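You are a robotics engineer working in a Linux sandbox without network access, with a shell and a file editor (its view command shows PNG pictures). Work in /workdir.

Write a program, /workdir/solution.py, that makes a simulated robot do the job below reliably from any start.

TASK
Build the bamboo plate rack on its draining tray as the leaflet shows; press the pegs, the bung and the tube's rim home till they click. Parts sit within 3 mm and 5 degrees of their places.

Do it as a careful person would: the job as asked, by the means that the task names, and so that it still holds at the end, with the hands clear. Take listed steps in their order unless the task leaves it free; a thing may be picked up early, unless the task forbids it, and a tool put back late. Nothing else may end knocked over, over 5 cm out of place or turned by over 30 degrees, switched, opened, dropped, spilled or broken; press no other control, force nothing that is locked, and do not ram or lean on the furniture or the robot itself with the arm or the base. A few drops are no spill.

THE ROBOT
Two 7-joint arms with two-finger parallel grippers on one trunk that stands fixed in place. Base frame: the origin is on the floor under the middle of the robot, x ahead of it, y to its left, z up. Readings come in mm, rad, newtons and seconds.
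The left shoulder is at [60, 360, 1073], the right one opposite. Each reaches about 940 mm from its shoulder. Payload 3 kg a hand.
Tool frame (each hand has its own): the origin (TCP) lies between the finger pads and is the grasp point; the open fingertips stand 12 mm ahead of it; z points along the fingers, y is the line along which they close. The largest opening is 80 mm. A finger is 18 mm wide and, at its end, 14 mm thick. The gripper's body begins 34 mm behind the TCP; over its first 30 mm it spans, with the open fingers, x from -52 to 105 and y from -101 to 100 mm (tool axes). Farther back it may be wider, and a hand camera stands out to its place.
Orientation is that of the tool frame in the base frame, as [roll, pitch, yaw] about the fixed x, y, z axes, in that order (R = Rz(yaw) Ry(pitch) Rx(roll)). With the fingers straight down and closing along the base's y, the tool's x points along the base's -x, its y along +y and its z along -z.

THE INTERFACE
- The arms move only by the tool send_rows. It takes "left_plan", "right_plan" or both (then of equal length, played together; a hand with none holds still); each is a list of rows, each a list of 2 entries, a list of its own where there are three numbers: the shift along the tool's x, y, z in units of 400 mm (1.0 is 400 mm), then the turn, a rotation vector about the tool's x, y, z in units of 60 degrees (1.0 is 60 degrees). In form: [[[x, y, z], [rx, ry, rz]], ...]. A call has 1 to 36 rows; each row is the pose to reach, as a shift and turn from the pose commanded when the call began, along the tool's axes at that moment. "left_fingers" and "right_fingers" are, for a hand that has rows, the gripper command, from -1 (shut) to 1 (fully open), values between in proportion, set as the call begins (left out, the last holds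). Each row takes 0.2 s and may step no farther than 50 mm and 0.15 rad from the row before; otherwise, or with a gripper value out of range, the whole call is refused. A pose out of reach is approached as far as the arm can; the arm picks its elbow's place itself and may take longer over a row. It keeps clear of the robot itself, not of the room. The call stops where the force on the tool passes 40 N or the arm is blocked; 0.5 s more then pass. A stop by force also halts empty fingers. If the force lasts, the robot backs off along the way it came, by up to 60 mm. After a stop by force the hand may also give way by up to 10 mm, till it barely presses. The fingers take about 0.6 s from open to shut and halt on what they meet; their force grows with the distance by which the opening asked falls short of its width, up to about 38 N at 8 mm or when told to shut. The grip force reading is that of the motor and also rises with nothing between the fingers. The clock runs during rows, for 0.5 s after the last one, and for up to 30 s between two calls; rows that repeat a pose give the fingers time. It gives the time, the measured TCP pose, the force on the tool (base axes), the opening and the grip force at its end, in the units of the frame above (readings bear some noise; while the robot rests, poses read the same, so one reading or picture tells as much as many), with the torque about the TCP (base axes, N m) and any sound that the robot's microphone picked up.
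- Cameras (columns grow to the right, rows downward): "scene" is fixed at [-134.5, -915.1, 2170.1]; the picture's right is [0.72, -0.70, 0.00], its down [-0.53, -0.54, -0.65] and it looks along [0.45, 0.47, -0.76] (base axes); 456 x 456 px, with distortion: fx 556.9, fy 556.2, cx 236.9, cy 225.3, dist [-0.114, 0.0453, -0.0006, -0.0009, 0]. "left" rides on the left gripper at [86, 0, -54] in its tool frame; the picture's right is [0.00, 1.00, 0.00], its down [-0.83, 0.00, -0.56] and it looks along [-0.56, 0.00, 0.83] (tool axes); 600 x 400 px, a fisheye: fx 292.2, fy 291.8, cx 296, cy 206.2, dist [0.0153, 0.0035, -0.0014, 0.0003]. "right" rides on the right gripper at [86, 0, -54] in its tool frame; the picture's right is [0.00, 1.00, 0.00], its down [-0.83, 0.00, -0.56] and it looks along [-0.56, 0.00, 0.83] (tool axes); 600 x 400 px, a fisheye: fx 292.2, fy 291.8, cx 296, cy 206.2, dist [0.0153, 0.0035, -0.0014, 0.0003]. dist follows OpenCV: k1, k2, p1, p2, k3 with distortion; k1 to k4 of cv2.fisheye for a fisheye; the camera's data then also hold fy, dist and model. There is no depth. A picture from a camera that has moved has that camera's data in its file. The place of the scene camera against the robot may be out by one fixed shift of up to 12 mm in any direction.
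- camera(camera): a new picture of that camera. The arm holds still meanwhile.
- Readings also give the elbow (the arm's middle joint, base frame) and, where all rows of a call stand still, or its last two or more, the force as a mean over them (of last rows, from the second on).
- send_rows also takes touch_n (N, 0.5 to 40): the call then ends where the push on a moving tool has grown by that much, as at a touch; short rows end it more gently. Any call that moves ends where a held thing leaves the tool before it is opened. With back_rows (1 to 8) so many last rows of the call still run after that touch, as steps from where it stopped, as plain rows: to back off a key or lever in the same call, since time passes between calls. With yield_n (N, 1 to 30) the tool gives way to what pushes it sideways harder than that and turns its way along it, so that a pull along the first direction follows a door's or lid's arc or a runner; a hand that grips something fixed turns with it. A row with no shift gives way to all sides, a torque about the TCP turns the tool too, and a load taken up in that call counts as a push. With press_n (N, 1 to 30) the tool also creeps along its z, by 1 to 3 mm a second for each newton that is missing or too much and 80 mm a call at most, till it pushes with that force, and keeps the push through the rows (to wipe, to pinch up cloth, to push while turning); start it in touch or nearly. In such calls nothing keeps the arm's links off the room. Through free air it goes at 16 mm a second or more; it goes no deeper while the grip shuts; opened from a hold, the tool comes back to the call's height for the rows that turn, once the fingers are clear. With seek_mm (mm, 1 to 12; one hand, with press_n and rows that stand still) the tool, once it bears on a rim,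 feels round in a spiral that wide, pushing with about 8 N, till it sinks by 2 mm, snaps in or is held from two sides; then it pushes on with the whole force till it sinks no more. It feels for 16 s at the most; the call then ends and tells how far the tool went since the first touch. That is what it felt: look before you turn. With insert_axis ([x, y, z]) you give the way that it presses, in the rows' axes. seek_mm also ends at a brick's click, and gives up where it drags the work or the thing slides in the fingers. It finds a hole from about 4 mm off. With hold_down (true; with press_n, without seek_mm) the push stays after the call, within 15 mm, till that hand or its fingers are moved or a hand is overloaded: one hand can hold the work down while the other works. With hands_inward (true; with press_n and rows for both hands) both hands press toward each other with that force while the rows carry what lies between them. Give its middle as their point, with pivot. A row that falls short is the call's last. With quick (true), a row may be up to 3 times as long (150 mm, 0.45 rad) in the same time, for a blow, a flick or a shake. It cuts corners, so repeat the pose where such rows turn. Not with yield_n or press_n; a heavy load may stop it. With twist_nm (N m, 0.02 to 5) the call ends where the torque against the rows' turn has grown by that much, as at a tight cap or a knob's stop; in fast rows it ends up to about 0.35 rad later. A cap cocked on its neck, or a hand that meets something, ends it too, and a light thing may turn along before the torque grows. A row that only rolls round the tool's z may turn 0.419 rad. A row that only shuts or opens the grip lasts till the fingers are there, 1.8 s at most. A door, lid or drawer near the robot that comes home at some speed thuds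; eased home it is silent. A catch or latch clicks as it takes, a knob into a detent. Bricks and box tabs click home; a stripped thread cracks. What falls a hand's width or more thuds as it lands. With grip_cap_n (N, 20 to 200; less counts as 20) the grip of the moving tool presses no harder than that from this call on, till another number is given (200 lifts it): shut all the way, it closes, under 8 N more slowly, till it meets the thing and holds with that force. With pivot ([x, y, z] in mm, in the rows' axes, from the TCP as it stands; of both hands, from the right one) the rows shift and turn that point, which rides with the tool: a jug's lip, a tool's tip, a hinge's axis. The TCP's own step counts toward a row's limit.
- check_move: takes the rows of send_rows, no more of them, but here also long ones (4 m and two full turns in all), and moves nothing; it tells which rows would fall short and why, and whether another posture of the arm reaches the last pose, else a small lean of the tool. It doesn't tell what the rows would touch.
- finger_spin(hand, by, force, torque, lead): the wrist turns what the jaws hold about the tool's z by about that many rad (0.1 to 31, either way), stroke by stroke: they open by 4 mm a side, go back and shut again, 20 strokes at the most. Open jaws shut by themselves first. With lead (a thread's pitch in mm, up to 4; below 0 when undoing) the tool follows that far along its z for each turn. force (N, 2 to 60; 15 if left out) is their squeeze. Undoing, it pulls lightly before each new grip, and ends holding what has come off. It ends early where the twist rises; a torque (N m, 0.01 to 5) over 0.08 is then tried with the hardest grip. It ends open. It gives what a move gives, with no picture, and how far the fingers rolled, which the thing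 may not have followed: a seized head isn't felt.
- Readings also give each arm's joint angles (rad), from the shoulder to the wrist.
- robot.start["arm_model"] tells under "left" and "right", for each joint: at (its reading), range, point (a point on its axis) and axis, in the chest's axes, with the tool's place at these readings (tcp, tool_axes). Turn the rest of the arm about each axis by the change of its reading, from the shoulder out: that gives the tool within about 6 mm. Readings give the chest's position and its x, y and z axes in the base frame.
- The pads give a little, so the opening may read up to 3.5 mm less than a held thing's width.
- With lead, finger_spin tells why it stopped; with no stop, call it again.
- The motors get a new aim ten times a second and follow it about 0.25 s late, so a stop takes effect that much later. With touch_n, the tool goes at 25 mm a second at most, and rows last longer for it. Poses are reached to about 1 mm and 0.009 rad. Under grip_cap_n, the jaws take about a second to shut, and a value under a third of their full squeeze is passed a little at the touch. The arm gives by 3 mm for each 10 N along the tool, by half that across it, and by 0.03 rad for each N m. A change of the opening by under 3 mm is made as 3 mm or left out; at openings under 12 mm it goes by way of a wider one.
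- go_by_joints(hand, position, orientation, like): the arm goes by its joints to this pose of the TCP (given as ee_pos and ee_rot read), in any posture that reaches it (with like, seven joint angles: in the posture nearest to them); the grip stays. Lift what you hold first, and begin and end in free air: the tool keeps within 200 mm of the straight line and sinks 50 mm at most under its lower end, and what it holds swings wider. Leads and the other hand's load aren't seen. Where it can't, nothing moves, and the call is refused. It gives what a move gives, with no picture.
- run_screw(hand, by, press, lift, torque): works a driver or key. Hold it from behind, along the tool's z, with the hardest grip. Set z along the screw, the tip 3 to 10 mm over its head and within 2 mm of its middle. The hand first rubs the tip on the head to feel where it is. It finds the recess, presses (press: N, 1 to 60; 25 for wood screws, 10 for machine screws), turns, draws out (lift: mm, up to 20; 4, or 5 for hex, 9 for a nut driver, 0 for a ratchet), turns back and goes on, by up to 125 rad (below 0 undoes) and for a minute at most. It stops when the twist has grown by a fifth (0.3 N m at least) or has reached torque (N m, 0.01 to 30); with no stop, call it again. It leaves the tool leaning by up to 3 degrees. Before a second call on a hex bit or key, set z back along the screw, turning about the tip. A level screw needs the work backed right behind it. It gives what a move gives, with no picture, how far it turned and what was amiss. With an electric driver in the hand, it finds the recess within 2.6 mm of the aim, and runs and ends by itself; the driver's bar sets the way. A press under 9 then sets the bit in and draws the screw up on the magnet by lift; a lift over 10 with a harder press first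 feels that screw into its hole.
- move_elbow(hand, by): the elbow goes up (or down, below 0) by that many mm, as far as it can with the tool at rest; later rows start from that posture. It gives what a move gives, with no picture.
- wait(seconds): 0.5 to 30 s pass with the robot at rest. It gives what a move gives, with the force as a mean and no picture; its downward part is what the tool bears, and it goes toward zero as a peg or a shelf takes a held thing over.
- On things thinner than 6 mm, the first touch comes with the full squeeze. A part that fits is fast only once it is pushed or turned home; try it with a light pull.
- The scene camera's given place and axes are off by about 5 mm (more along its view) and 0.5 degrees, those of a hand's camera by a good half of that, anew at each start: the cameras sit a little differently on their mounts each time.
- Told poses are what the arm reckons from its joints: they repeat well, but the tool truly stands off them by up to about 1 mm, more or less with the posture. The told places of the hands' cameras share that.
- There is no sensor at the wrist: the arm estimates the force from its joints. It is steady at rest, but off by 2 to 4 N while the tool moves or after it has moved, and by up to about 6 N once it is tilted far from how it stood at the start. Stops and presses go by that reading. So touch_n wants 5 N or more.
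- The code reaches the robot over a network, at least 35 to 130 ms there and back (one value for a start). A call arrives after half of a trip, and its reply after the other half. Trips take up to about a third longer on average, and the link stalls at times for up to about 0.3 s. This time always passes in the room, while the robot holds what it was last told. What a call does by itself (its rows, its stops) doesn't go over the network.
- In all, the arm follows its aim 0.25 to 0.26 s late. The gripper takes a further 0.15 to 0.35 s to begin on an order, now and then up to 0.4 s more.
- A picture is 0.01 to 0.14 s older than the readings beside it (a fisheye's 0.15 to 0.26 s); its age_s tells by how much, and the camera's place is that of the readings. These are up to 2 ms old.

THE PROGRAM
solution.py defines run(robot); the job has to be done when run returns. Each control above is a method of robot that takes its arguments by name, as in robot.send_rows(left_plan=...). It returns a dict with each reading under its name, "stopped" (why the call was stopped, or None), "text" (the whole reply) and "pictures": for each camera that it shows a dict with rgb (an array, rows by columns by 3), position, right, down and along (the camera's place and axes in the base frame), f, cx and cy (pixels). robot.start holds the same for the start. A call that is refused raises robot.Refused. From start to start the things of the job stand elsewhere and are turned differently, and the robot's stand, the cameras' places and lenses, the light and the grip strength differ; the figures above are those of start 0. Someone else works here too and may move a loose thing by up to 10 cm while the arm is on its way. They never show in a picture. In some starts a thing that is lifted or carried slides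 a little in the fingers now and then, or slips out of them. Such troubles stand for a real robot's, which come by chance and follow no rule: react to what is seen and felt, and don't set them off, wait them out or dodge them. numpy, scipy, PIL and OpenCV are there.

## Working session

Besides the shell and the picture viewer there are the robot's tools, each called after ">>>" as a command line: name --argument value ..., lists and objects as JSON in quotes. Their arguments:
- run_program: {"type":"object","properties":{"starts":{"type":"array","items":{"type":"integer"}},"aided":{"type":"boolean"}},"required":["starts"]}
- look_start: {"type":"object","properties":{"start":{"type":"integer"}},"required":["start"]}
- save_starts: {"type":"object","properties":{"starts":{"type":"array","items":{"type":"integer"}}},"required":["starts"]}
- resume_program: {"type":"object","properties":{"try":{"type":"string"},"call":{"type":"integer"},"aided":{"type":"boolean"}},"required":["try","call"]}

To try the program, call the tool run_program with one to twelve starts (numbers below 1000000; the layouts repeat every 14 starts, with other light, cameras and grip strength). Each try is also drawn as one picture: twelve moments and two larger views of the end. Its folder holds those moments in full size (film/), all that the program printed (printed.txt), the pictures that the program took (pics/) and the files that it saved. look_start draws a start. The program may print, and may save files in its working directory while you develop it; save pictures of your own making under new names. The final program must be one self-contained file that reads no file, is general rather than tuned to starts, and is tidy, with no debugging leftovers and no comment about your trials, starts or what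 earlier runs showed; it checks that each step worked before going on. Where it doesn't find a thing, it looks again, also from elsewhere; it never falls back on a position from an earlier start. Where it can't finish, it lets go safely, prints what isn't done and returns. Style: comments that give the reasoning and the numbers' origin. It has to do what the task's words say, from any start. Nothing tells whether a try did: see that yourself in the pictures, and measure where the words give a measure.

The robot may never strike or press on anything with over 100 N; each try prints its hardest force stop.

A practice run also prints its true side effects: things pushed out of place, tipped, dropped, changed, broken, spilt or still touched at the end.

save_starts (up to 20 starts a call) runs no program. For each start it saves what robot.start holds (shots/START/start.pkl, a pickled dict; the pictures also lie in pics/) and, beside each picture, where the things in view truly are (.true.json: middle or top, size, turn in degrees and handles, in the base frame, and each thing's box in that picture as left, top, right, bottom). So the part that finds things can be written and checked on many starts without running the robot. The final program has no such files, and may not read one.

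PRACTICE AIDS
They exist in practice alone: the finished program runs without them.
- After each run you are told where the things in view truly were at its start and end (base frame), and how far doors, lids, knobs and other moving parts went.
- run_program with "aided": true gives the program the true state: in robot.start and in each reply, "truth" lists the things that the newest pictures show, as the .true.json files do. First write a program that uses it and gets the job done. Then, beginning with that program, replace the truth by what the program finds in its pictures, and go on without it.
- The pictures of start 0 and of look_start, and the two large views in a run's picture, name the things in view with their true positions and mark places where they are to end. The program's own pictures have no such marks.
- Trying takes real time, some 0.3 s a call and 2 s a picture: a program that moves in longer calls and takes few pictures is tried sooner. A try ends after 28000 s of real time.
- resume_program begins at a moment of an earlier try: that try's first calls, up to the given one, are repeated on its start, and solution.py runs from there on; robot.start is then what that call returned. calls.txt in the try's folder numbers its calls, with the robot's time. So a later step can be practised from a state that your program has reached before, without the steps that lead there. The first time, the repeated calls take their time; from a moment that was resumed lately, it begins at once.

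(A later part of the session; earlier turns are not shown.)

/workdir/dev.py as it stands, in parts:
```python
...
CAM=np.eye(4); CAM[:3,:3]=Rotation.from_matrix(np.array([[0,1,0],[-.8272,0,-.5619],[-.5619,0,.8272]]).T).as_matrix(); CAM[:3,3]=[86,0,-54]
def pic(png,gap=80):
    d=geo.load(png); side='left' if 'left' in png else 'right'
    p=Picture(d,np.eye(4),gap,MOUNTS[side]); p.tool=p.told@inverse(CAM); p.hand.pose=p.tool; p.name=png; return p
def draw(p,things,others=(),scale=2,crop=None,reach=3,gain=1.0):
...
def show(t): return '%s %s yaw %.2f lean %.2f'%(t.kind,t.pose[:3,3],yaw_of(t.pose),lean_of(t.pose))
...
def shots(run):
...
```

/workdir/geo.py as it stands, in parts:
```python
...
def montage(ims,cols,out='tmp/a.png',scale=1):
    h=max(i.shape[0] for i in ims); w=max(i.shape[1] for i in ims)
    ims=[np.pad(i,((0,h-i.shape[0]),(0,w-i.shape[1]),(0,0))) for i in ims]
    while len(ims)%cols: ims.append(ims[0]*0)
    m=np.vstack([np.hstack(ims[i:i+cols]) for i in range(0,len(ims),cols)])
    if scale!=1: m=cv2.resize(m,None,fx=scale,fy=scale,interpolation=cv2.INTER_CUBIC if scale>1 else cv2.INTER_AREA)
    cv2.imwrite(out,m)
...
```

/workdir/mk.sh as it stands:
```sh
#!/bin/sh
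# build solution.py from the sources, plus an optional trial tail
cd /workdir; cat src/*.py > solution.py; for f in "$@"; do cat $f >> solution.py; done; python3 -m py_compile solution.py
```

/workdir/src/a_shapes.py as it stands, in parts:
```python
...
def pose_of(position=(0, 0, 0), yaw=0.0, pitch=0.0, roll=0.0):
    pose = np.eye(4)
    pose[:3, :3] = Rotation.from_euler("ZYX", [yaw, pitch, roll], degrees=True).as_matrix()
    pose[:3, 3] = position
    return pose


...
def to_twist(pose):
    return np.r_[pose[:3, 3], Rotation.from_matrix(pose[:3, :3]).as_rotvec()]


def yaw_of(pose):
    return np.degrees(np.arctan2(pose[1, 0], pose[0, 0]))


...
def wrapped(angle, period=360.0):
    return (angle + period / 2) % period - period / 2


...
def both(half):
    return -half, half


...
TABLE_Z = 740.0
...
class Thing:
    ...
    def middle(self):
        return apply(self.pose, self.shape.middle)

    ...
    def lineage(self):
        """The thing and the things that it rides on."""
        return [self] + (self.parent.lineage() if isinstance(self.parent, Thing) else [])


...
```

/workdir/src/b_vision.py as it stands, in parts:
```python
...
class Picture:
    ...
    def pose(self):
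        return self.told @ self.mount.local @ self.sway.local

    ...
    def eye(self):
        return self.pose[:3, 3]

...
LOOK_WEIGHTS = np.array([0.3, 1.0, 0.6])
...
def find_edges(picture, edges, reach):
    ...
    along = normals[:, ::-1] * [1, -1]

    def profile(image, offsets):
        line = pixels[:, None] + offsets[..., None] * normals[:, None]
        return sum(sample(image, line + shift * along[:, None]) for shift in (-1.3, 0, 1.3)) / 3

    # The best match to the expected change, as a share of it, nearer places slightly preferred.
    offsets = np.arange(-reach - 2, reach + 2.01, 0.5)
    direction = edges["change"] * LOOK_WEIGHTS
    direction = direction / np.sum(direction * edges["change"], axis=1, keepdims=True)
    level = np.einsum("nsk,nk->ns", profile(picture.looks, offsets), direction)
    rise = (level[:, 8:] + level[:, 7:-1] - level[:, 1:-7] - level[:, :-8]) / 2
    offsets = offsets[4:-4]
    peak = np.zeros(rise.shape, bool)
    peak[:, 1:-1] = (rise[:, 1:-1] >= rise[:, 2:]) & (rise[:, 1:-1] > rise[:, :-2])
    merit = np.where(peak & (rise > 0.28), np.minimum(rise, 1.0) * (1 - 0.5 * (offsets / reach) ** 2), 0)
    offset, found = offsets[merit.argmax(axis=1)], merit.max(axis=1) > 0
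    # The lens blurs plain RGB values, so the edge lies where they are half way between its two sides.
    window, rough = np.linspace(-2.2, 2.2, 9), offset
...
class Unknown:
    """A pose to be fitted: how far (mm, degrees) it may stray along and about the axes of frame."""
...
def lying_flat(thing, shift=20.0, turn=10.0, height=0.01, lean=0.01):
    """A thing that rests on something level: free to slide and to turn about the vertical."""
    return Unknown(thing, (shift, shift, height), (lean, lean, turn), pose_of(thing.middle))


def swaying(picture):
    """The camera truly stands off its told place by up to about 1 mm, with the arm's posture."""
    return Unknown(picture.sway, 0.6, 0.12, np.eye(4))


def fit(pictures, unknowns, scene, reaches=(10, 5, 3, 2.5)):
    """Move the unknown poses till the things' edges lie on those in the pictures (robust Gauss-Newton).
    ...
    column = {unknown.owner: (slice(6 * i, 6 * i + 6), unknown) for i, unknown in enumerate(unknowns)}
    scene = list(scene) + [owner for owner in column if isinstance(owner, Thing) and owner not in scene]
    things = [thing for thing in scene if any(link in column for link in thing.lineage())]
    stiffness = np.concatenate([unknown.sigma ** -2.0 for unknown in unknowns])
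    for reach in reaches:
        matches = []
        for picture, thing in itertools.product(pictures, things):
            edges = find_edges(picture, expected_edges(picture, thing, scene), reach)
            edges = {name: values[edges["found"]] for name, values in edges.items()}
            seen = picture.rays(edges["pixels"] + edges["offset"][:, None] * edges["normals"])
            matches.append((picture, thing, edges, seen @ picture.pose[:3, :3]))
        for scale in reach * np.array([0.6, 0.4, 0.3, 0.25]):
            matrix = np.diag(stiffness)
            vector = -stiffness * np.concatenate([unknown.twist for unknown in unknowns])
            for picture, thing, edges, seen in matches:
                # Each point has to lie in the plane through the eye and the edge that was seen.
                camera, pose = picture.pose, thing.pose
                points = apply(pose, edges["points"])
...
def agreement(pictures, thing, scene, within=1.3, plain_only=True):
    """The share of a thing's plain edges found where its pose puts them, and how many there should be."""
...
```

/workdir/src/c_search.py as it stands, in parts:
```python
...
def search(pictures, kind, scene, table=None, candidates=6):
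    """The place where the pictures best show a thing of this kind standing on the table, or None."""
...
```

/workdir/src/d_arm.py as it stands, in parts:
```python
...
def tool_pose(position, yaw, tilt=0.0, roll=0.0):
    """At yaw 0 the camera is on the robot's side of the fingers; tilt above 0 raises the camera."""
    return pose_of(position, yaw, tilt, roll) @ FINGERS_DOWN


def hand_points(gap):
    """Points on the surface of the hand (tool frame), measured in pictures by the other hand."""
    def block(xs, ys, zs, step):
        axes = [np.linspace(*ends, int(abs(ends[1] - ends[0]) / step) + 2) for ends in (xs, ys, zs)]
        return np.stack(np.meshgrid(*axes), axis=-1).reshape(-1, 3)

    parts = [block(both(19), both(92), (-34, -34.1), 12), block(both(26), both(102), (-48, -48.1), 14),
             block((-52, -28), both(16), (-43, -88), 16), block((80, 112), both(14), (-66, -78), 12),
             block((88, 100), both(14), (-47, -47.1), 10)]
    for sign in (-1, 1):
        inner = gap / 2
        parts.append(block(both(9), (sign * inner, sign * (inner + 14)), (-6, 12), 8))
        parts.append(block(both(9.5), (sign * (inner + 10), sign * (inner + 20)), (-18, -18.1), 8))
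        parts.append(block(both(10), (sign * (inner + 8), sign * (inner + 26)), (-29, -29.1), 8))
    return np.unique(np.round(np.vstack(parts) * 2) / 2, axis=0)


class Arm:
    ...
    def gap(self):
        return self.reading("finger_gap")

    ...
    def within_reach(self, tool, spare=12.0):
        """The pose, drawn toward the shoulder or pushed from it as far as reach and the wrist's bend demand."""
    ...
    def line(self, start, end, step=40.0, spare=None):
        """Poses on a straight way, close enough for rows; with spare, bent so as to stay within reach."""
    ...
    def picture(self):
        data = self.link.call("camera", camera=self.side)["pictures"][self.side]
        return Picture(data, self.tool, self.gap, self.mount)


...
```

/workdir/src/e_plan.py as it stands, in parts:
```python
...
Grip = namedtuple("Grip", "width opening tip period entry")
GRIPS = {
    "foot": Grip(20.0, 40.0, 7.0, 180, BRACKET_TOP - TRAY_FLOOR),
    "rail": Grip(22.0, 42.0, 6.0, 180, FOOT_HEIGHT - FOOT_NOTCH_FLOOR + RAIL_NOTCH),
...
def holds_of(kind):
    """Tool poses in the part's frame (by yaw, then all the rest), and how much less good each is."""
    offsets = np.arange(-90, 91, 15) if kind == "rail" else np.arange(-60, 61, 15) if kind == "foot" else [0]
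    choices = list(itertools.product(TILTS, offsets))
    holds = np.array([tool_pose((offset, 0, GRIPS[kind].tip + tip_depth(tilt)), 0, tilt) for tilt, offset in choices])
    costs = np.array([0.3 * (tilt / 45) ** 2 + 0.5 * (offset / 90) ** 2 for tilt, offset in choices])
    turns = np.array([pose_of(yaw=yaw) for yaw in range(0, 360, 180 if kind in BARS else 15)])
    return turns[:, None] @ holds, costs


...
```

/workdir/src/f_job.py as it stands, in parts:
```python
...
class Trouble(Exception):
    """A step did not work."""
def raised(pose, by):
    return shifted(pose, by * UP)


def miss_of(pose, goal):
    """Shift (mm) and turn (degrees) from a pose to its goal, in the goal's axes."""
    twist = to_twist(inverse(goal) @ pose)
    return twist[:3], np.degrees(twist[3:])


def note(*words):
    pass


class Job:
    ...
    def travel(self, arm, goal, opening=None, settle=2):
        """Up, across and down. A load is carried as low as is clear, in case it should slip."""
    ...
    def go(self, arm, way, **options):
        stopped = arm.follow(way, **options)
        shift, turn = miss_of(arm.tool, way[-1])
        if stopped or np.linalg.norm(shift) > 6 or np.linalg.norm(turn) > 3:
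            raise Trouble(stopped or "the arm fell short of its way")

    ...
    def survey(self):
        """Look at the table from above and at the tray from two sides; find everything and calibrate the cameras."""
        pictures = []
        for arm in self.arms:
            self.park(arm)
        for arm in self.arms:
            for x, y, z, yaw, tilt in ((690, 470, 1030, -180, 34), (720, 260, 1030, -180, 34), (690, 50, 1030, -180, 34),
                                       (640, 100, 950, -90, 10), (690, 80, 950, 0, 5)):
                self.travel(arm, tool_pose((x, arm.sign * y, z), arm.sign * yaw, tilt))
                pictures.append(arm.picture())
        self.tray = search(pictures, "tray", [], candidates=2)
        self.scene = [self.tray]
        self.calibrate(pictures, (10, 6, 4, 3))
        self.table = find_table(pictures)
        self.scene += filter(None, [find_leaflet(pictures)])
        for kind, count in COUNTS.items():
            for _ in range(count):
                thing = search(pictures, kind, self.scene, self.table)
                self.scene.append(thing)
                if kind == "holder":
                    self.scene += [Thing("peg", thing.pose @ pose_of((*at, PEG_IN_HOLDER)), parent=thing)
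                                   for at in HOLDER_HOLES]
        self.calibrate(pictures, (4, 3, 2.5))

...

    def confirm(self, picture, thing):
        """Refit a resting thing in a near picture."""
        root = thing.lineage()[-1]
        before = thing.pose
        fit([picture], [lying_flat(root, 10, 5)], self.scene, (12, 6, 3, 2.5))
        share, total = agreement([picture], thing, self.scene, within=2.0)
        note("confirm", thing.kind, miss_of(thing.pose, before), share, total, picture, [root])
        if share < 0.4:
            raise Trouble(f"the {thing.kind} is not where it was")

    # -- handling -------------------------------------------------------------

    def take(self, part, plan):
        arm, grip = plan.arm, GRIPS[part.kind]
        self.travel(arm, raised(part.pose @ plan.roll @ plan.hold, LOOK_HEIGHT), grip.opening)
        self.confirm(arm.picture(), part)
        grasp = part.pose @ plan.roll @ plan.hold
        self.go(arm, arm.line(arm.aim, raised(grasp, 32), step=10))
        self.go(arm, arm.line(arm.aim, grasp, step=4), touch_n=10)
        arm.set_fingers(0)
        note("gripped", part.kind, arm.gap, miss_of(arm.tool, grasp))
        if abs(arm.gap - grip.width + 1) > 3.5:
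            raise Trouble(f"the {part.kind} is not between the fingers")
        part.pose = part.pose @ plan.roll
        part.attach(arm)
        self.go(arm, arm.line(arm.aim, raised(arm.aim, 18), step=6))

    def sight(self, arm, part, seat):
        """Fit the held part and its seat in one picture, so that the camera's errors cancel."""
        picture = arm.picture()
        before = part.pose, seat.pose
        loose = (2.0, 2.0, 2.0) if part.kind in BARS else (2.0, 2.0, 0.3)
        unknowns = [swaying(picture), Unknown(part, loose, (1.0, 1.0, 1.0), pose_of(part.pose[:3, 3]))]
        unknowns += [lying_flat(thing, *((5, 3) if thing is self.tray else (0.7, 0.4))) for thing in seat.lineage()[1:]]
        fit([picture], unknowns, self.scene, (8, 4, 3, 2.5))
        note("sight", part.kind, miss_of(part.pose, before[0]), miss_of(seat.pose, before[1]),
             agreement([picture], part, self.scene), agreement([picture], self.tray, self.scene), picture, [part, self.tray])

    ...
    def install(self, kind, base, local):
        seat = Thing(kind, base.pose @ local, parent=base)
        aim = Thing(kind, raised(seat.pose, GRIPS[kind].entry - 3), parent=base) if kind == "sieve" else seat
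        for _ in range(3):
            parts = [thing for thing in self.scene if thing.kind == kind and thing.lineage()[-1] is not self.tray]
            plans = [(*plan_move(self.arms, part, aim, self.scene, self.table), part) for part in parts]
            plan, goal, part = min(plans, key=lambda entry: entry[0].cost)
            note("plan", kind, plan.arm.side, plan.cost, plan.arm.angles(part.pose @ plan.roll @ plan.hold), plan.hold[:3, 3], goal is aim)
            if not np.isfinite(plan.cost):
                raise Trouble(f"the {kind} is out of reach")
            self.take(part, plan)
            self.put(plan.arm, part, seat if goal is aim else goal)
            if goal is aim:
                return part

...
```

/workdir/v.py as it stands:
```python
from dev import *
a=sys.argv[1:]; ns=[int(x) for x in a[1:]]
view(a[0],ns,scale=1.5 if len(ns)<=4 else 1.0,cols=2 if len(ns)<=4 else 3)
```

View /workdir/tmp/a.png

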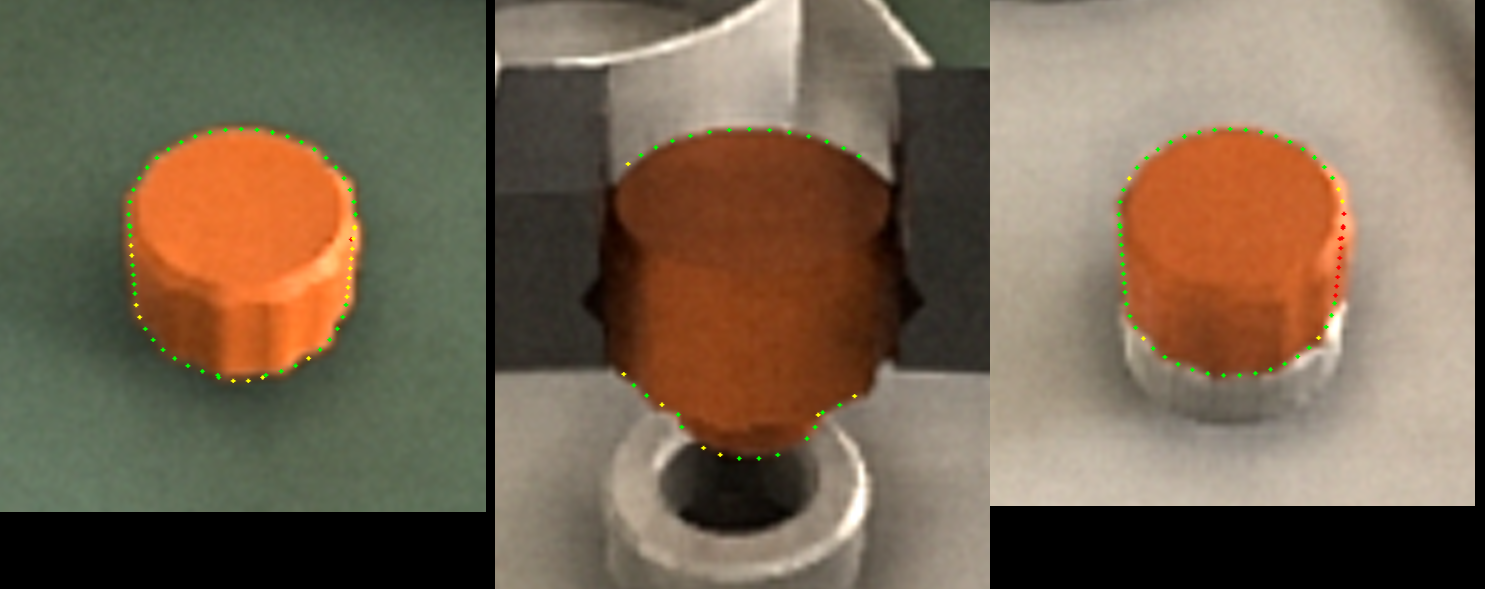

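```bash
cd /workdir && ./py - <<'E'
s=open('src/b_vision.py').read()
s=s.replace('''            edges = {name: values[edges["found"]] for name, values in edges.items()}
''','''            # In a wide search the faint edges would only find their neighbours.
            usable = edges["found"] & (edges["plain"] | (reach <= 4))
            edges = {name: values[usable] for name, values in edges.items()}
''')
s=s.replace("    return Unknown(picture.sway, 0.6, 0.12, np.eye(4))","    return Unknown(picture.sway, 0.5, 0.15, np.eye(4))")
open('src/b_vision.py','w').write(s)

s=open('src/d_arm.py').read()
s=s.replace('''        parts.append(block(both(9), (sign * inner, sign * (inner + 14)), (-6, 12), 8))
''','''        parts.append(block(both(9), (sign * inner, sign * (inner + 14)), (-6, 4), 8))
        parts.append(block(both(9), (sign * inner, sign * (inner + 14)), (12, 12.1), 3))
''')
open('src/d_arm.py','w').write(s)

s=open('src/e_plan.py').read()
s=s.replace('"foot": Grip(20.0, 40.0, 7.0,','"foot": Grip(20.0, 38.0, 10.5,')
s=s.replace('np.arange(-60, 61, 15) if kind == "foot"','(-62, -15, 0, 15, 62) if kind == "foot"')
open('src/e_plan.py','w').write(s)

s=open('src/f_job.py').read()
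s=s.replace('''            for x, y, z, yaw, tilt in ((690, 470, 1030, -180, 34), (720, 260, 1030, -180, 34), (690, 50, 1030, -180, 34),
                                       (640, 100, 950, -90, 10), (690, 80, 950, 0, 5)):
                self.travel(arm, tool_pose((x, arm.sign * y, z), arm.sign * yaw, tilt))
''','''            for x, y, z, yaw, tilt in ((690, 470, 1030, -180, 34), (720, 260, 1030, -180, 34), (690, 50, 1030, -180, 34),
                                       (720, 40, 880, -180, 0), (720, 40, 880, -90, 0), (720, 40, 880, 0, 0)):
                self.travel(arm, tool_pose((x, arm.sign * y, z), arm.sign * yaw, tilt))
''')
old=s[s.index('    def confirm('):s.index('    # -- handling')]
new='''    def family(self, thing):
        return [other for other in self.scene if thing in other.lineage()]

    def refit(self, picture, thing):
        """Fit a thing on the table, with all that sits in it, to a near picture; tells whether it is there."""
        before = thing.pose
        fit([picture], [lying_flat(thing)], self.scene, (24, 12, 6, 3))
        share, total = agreement([picture], thing, self.scene, within=2.5)
        note("refit", thing.kind, miss_of(thing.pose, before), share, total, picture)
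        if share < 0.5:
            thing.pose = before
        return share >= 0.5

    def find_again(self, arm, thing):
        """Look for a thing from above where it was last seen, then from farther and farther off."""
        pictures, rest = [], [other for other in self.scene if thing not in other.lineage()]
        for dx, dy in ((0, 0), (-60, 120), (-60, -120)):
            x, y = thing.middle[:2] + [dx - 45, dy]
            self.travel(arm, arm.within_reach(tool_pose((x, y, TABLE_Z + 230), 180, 34)))
            pictures.append(arm.picture())
            found = search(pictures, thing.kind, rest, self.table)
            note("find", thing.kind, found.pose[:3, 3] if found else None, pictures[-1])
            if found:
                # The holder looks the same from both ends, but its pegs stay where they are in it.
                turned = thing.kind == "holder" and abs(wrapped(yaw_of(found.pose) - yaw_of(thing.pose))) > 90
                thing.pose = found.pose @ pose_of(yaw=180 * turned)
                return
        raise Trouble(f"the {thing.kind} is nowhere to be seen")

'''
s=s.replace(old,new)
s=s.replace('''        self.confirm(arm.picture(), part)
''','''        root, expected = part.lineage()[-1], part.middle
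        if not self.refit(arm.picture(), root):
            self.find_again(arm, root)
            return False
        if np.linalg.norm(part.middle - expected) > 6:
            return False
''')
s=s.replace('''        self.go(arm, arm.line(arm.aim, raised(arm.aim, 18), step=6))
''','''        self.go(arm, arm.line(arm.aim, raised(arm.aim, 18), step=6))
        return True
''')
s=s.replace('''        picture = arm.picture()
        before = part.pose, seat.pose
''','''        picture = arm.picture()
        self.refit(picture, self.tray)
        before = part.pose, seat.pose
''')
s=s.replace('''        picture = arm.picture()
        fit([picture], [swaying(picture), lying_flat(self.tray, 3, 2)''','''        picture = arm.picture()
        self.refit(picture, self.tray)
        fit([picture], [swaying(picture), lying_flat(self.tray, 3, 2)''')
s=s.replace('''            self.take(part, plan)
''','''            if not self.take(part, plan):
                continue
''').replace("for _ in range(3):\n            parts","for _ in range(6):\n            parts")
s=s.replace(", picture, [part, self.tray])",", picture)")
open('src/f_job.py','w').write(s)
E
./mk.sh tmp/log.py
cat > lg <<'E'
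#!/bin/sh
# compact log of a run
grep -v '^   #.*gap[0-9.]* $' /workdir/runs/$1*/log.txt | sed 's/^[^:]*log.txt://; s/stopped in row/row/; s/ ([a-z]* hand)//; s/  */ /g; s/\[ /[/g' | cut -c1-${2:-210}
E
chmod +x lg
```

```text
(no output)
```

>>> run_program --starts '[0]'

```text
start 0: the program ran to its end; ended at 219 s after 83 calls; force stops 0; side effects: none; picture: runs/013_start0/film.png
truly, at the start (base frame, mm): draining tray middle [781.0, -101.0, 751.0], turned -109.0 degrees; rack foot middle [652.0, 159.0, 752.0], turned -179.0 degrees; rack rail middle [743.0, 415.0, 751.0], turned 12.0 degrees; rack foot middle [771.0, 211.0, 752.0], turned 169.0 degrees; rack rail middle [684.0, 320.0, 751.0], turned -165.0 degrees; drain sieve middle [923.0, -425.0, 744.0], turned 175.0 degrees; chopstick tube middle [851.0, -526.0, 792.0], turned 49.0 degrees; rack peg middle [651.0, -349.0, 784.0], turned -82.0 degrees; rack peg middle [694.0, -343.0, 784.0], turned -82.0 degrees; rack peg middle [738.0, -336.0, 784.0], turned -82.0 degrees; rack peg middle [781.0, -330.0, 784.0], turned -82.0 degrees; rack peg middle [825.0, -323.0, 784.0], turned -82.0 degrees; rack peg middle [657.0, -393.0, 784.0], turned -82.0 degrees; rack peg middle [701.0, -386.0, 784.0], turned -82.0 degrees; rack peg middle [744.0, -380.0, 784.0], turned -82.0 degrees; rack peg middle [788.0, -373.0, 784.0], turned -82.0 degrees
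truly, at the end (base frame, mm): draining tray middle [783.0, -102.0, 751.0], turned -108.0 degrees; rack foot middle [825.0, 26.0, 756.0], turned -18.0 degrees; rack rail middle [694.0, 285.0, 767.0], turned -15.0 degrees; rack foot middle [765.0, -157.0, 756.0], turned 162.0 degrees; rack rail middle [684.0, 320.0, 751.0], turned -165.0 degrees; drain sieve middle [923.0, -425.0, 744.0], turned 175.0 degrees; chopstick tube middle [851.0, -526.0, 792.0], turned 49.0 degrees; rack peg middle [651.0, -349.0, 784.0], turned -82.0 degrees; rack peg middle [694.0, -343.0, 784.0], turned -82.0 degrees; rack peg middle [738.0, -336.0, 784.0], turned -82.0 degrees; rack peg middle [781.0, -330.0, 784.0], turned -82.0 degrees; rack peg middle [825.0, -323.0, 784.0], turned -82.0 degrees; rack peg middle [657.0, -393.0, 784.0], turned -82.0 degrees; rack peg middle [701.0, -386.0, 784.0], turned -82.0 degrees; rack peg middle [744.0, -380.0, 784.0], turned -82.0 degrees; rack peg middle [788.0, -373.0, 784.0], turned -82.0 degrees
Not finished: stopped in row 8 (left hand): the held thing left the tool; the commanded pose is now the measured one
```

```bash
cd /workdir && ./lg 013 | grep -v '^refit tray\|^ready\|#.*touch_n.: 7'
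```

```text
plan bung right 0.00 [-0.02 0. 0. ] [0. 0. 21.5] True
refit bung ([-0.51 -2.72 -0. ] [0. -0. 3.31]) 1.00 41.22 pic32
gripped bung 19.80 ([0.31 0.18 -0.5 ] [-0.09 0.11 -0.01])
sight bung ([2.71 -1.18 0.08] [0.03 -0.19 0. ]) ([-0.24 0.09 0. ] [-0. -0. -0.03]) (0.92 29.73) (0.93 117.75) pic38
lowered bung ([0.34 0.37 7.67] [-0.15 -0.14 -0.23]) True
 #41 t107.0 send r n4 {'seek_mm': 3, 'press_n': 10} p[695.5 -201.2 767.6] F[0.4 4.7 7.4] gap20.7 the right tool went since the first touch: [2.3, -1.8, -4.9]
sought bung ([3.23 1.04 2.66] [-0.09 0.09 -1.15])
 #42 t110.6 send r n19 {'touch_n': 28} p[695.3 -202.5 764.2] F[-1.8 0.6 5.8] gap20.8 heard: snap | row 16: TOUCH
pressed bung ([4.1 0.13 -0.74] [0.03 0.09 -0.12]) (heard: snap)
placed bung ([-0.06 -0.11 -0.01] [0.01 -0.12 0. ]) (0.91 39.60) pic45
plan foot left 0.23 [0.96 20. 0. ] [15. 0. 24.85] True
refit foot ([-0.92 1.08 0. ] [-0. 0. 0.05]) 0.99 133.13 pic50
gripped foot 19.20 ([0.46 -0.45 -0.41] [-0.02 0.11 0.11])
sight foot ([1.05 -0.66 -1.08] [-0.05 -0.97 -0.06]) ([0.17 -0.01 -0. ] [-0. 0. 0.02]) (0.91 69.22) (1.00 68.00) pic57
lowered foot ([-0.3 -0.39 0.27] [0.16 -0.33 0.02]) False
placed foot ([0.1 -0.96 0.23] [-0.77 -1.6 -0.1 ]) (0.58 121.59) pic62
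plan foot left 0.73 [-191.48 40. 0. ] [15. 0. 25.48] True
refit foot ([0.36 -0.24 0. ] [0. 0. 0.04]) 0.99 120.16 pic64
gripped foot 19.20 ([-0.11 -0.08 0.4 ] [0.03 0.11 -0.07])
sight foot ([-0.05 0.33 -0.7 ] [-0.04 -0.16 -0.28]) ([-0.05 -0.11 -0. ] [0. 0. 0.07]) (0.58 73.07) (0.97 119.09) pic70
lowered foot ([-0.75 0.4 0.65] [-0.04 0.08 -0.16]) True
placed foot ([0.23 -0.87 -0.56] [-0.91 1.08 -0.11]) (0.61 121.93) pic75
plan rail left 2.40 [11.92 0. 0. ] [0. 0. 18.] False
refit rail ([-1.4 1.58 0. ] [-0. -0. -0.05]) 0.99 271.77 pic78
gripped rail 21.80 ([0.63 0.32 0.1 ] [-0.09 0.11 -0.02])
 #83 t218.9 send l n19 p[662.3 213.4 800.7] F[-0.8 0.4 -0.2] gap0.0 row 8: the held thing left the tool; the commanded pose is now the measured one
```

```bash
cd /workdir && ./py v.py 013 38 62 70 75
```

```text
(no output)
```

View /workdir/tmp/a.png

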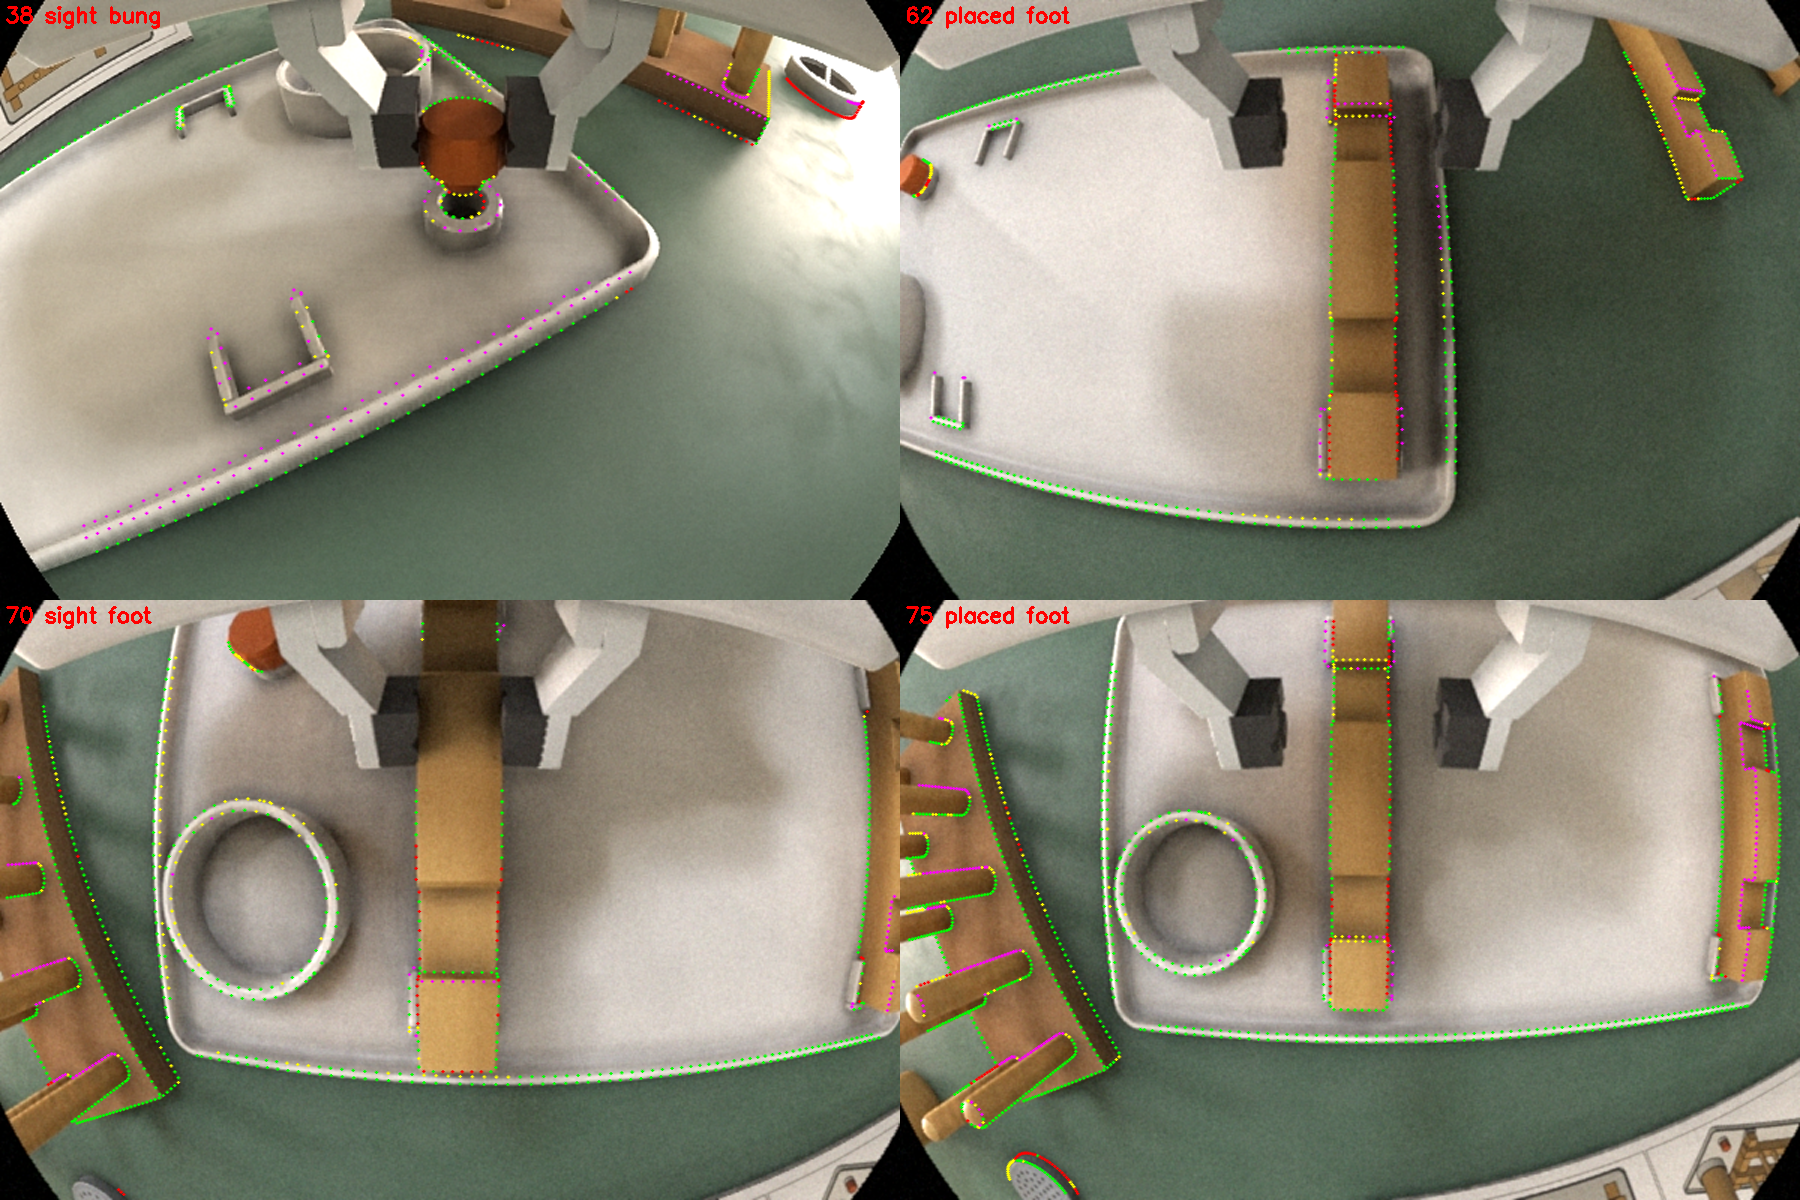

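```bash
cd /workdir && cat > tmp/t7.py <<'E'
from dev import *
ps={p.number:p for p in shots('013')}
ims=[]
for n,(x0,x1,y0,y1) in ((62,(255,345,70,190)),(70,(255,345,70,190)),(38,(245,335,235,355))):
    p=ps[n]; im=draw(p,[t for t in p.scene if t.kind in('foot','bung','tray')],scale=7,gain=1.3)[::-1,::-1][y0*7:y1*7,x0*7:x1*7][::-1,::-1]
    ims.append(np.ascontiguousarray(im))
montage(ims,3)
p=ps[62]
print(p.rgb[130:140,262:278].mean(0).T.round()); print(p.rgb[130:140,304:322].mean(0).T.round())
E
./py tmp/t7.py
```

```text
[[52. 49. 46. 46. 46. 50. 63. 80. 90. 93. 95. 95. 95. 97. 98. 99.]
 [48. 44. 40. 41. 39. 40. 47. 58. 64. 66. 65. 66. 66. 67. 68. 69.]
 [40. 38. 34. 34. 32. 29. 30. 36. 37. 36. 36. 34. 35. 36. 36. 35.]]
[[114. 116. 115. 115. 117. 118. 116. 117. 116. 114. 105.  98.  98.  98. 102. 105. 109. 113.]
 [ 84.  85.  84.  84.  85.  87.  86.  87.  90.  93.  89.  86.  87.  87.  90.  93.  98. 100.]
 [ 48.  48.  47.  47.  49.  49.  49.  52.  57.  68.  74.  76.  78.  80.  83.  84.  87.  90.]]
```

View /workdir/tmp/a.png

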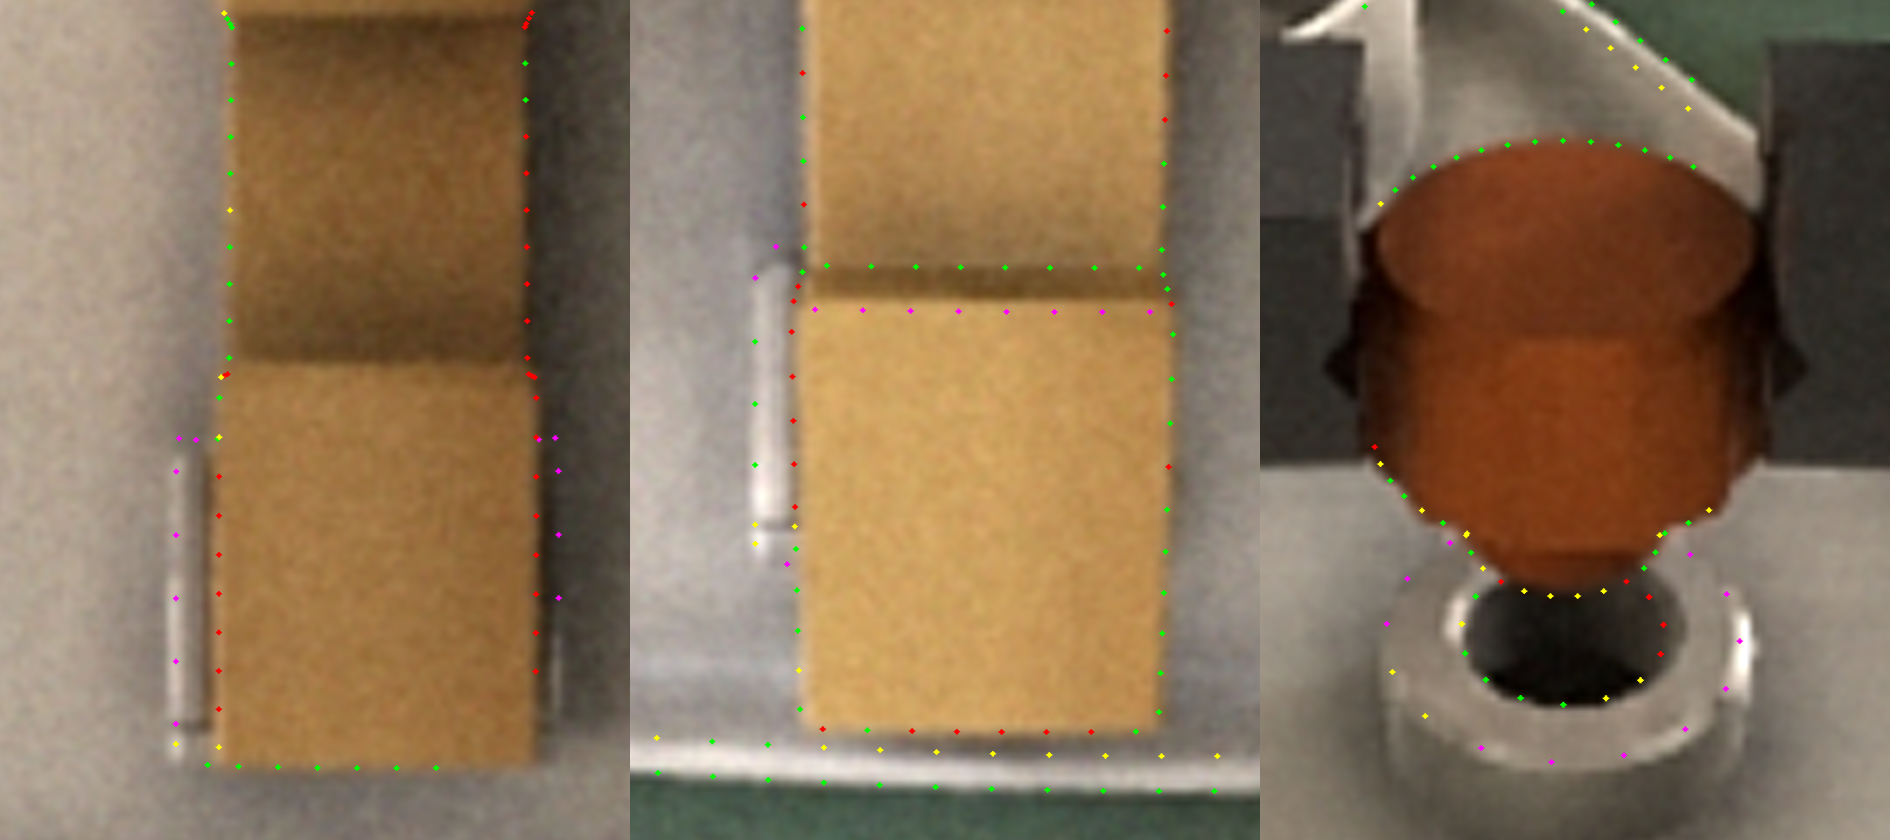

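```bash
cd /workdir && ./py - <<'E'
s=open('src/b_vision.py').read()
s=s.replace('''    direction = edges["change"] * LOOK_WEIGHTS
''','''    direction = edges["change"] * LOOK_WEIGHTS
    direction[:, 0] *= np.linalg.norm(edges["change"][:, 1:], axis=1) < 0.35  # where hue alone tells, shadows don't count
''')
open('src/b_vision.py','w').write(s)
E
cat > tmp/t6.py <<'E'
from dev import *
ps=shots('013')
scene=ps[0].scene
folder='runs/013_start0/pics/'
M={'left':[p for p in ps if 'left' in p.name][0].mount,'right':ps[0].mount}
D=[1,1,1,57.3,57.3,57.3]
for k in M: print(k,to_twist(M[k].local)*D, 'tool frame',CAM[:3,:3]@M[k].local[:3,3])
qs=[]
for f in sorted(glob.glob(folder+'*.png'))[3:15]:
    p=pic(f); p.mount=M['left' if 'left' in f else 'right']; qs.append(p)
for side in M:
    q=[p for p in qs if side in p.name]
    for p in q:
        tray=scene[0]; old=tray.pose
        p.sway.local=np.eye(4)
        fit([p],[lying_flat(tray)],scene,(8,4,3)); a=show(tray); tray.pose=old
        fit([p],[Unknown(p.sway,6,1,np.eye(4))]+[lying_flat(t,0.01,0.01) for t in scene[:1]],scene,(6,4,3))
        told=p.told@p.mount.local
        rv=Rotation.from_matrix(p.pose[:3,:3]@told[:3,:3].T).as_rotvec()*57.3
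        print(os.path.basename(p.name),a,'| eye moves',p.eye-told[:3,3],'turn',rv,'%.2f %.0f'%agreement([p],tray,scene))
E
./py tmp/t6.py
```

```text
left [ 1.39 -1.66 -3.82 -0.02  0.31 -0.05] tool frame [ 3.52  1.39 -2.22]
right [ 1.37 -0.17 -2.83 -0.14 -0.04  0.09] tool frame [ 1.73  1.37 -2.25]
006_left.png tray [ 779.25 -110.97  740.01] yaw -108.55 lean 0.00 | eye moves [-2.04  8.53  2.45] turn [ 0.32 -0.63  0.04] 0.97 48
009_left.png tray [ 780.12 -104.2   740.01] yaw -108.69 lean 0.00 | eye moves [ 3.76  4.41 -1.1 ] turn [-0.21  0.28 -0.12] 0.94 125
011_left.png tray [ 781.63 -100.19  740.01] yaw -108.70 lean 0.00 | eye moves [ 0.43 -1.71 -1.44] turn [ 0.07  0.01 -0.04] 1.00 116
014_left.png tray [780.48 -99.99 740.01] yaw -108.82 lean 0.00 | eye moves [ 0.55 -1.07 -0.99] turn [0.06 0.09 0.07] 0.92 128
016_left.png tray [ 782.39 -100.25  740.01] yaw -108.71 lean 0.01 | eye moves [-2.67 -1.99  0.  ] turn [ 0.3  -0.39  0.11] 0.93 171
019_left.png tray [781.91 -99.77 740.01] yaw -108.72 lean 0.00 | eye moves [-0.44 -0.88 -0.95] turn [-0.08 -0.08 -0.04] 0.99 191
026_right.png tray [780.78 -98.69 740.01] yaw -108.61 lean 0.00 | eye moves [-2.13 -3.5  -2.54] turn [ 0.3  -0.14 -0.24] 0.93 98
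028_right.png tray [ 780.63 -102.09  740.01] yaw -108.70 lean 0.00 | eye moves [-1.25  0.28 -1.43] turn [ 0.15 -0.24 -0.07] 1.00 139
031_right.png tray [ 780.35 -102.    740.01] yaw -108.67 lean 0.00 | eye moves [ 1.77  0.21 -0.27] turn [ 0.1   0.12 -0.08] 1.00 178
033_right.png tray [ 780.09 -102.81  740.01] yaw -108.84 lean 0.01 | eye moves [0.48 0.95 0.14] turn [ 0.16 -0.14  0.03] 0.95 168
036_right.png tray [ 781.09 -103.2   740.01] yaw -108.83 lean 0.00 | eye moves [0.33 1.49 0.12] turn [0.09 0.06 0.08] 1.00 137
038_right.png tray [ 781.78 -104.79  740.01] yaw -108.73 lean 0.01 | eye moves [-1.06  3.13 -0.47] turn [ 0.07 -0.15  0.04] 0.98 229
```

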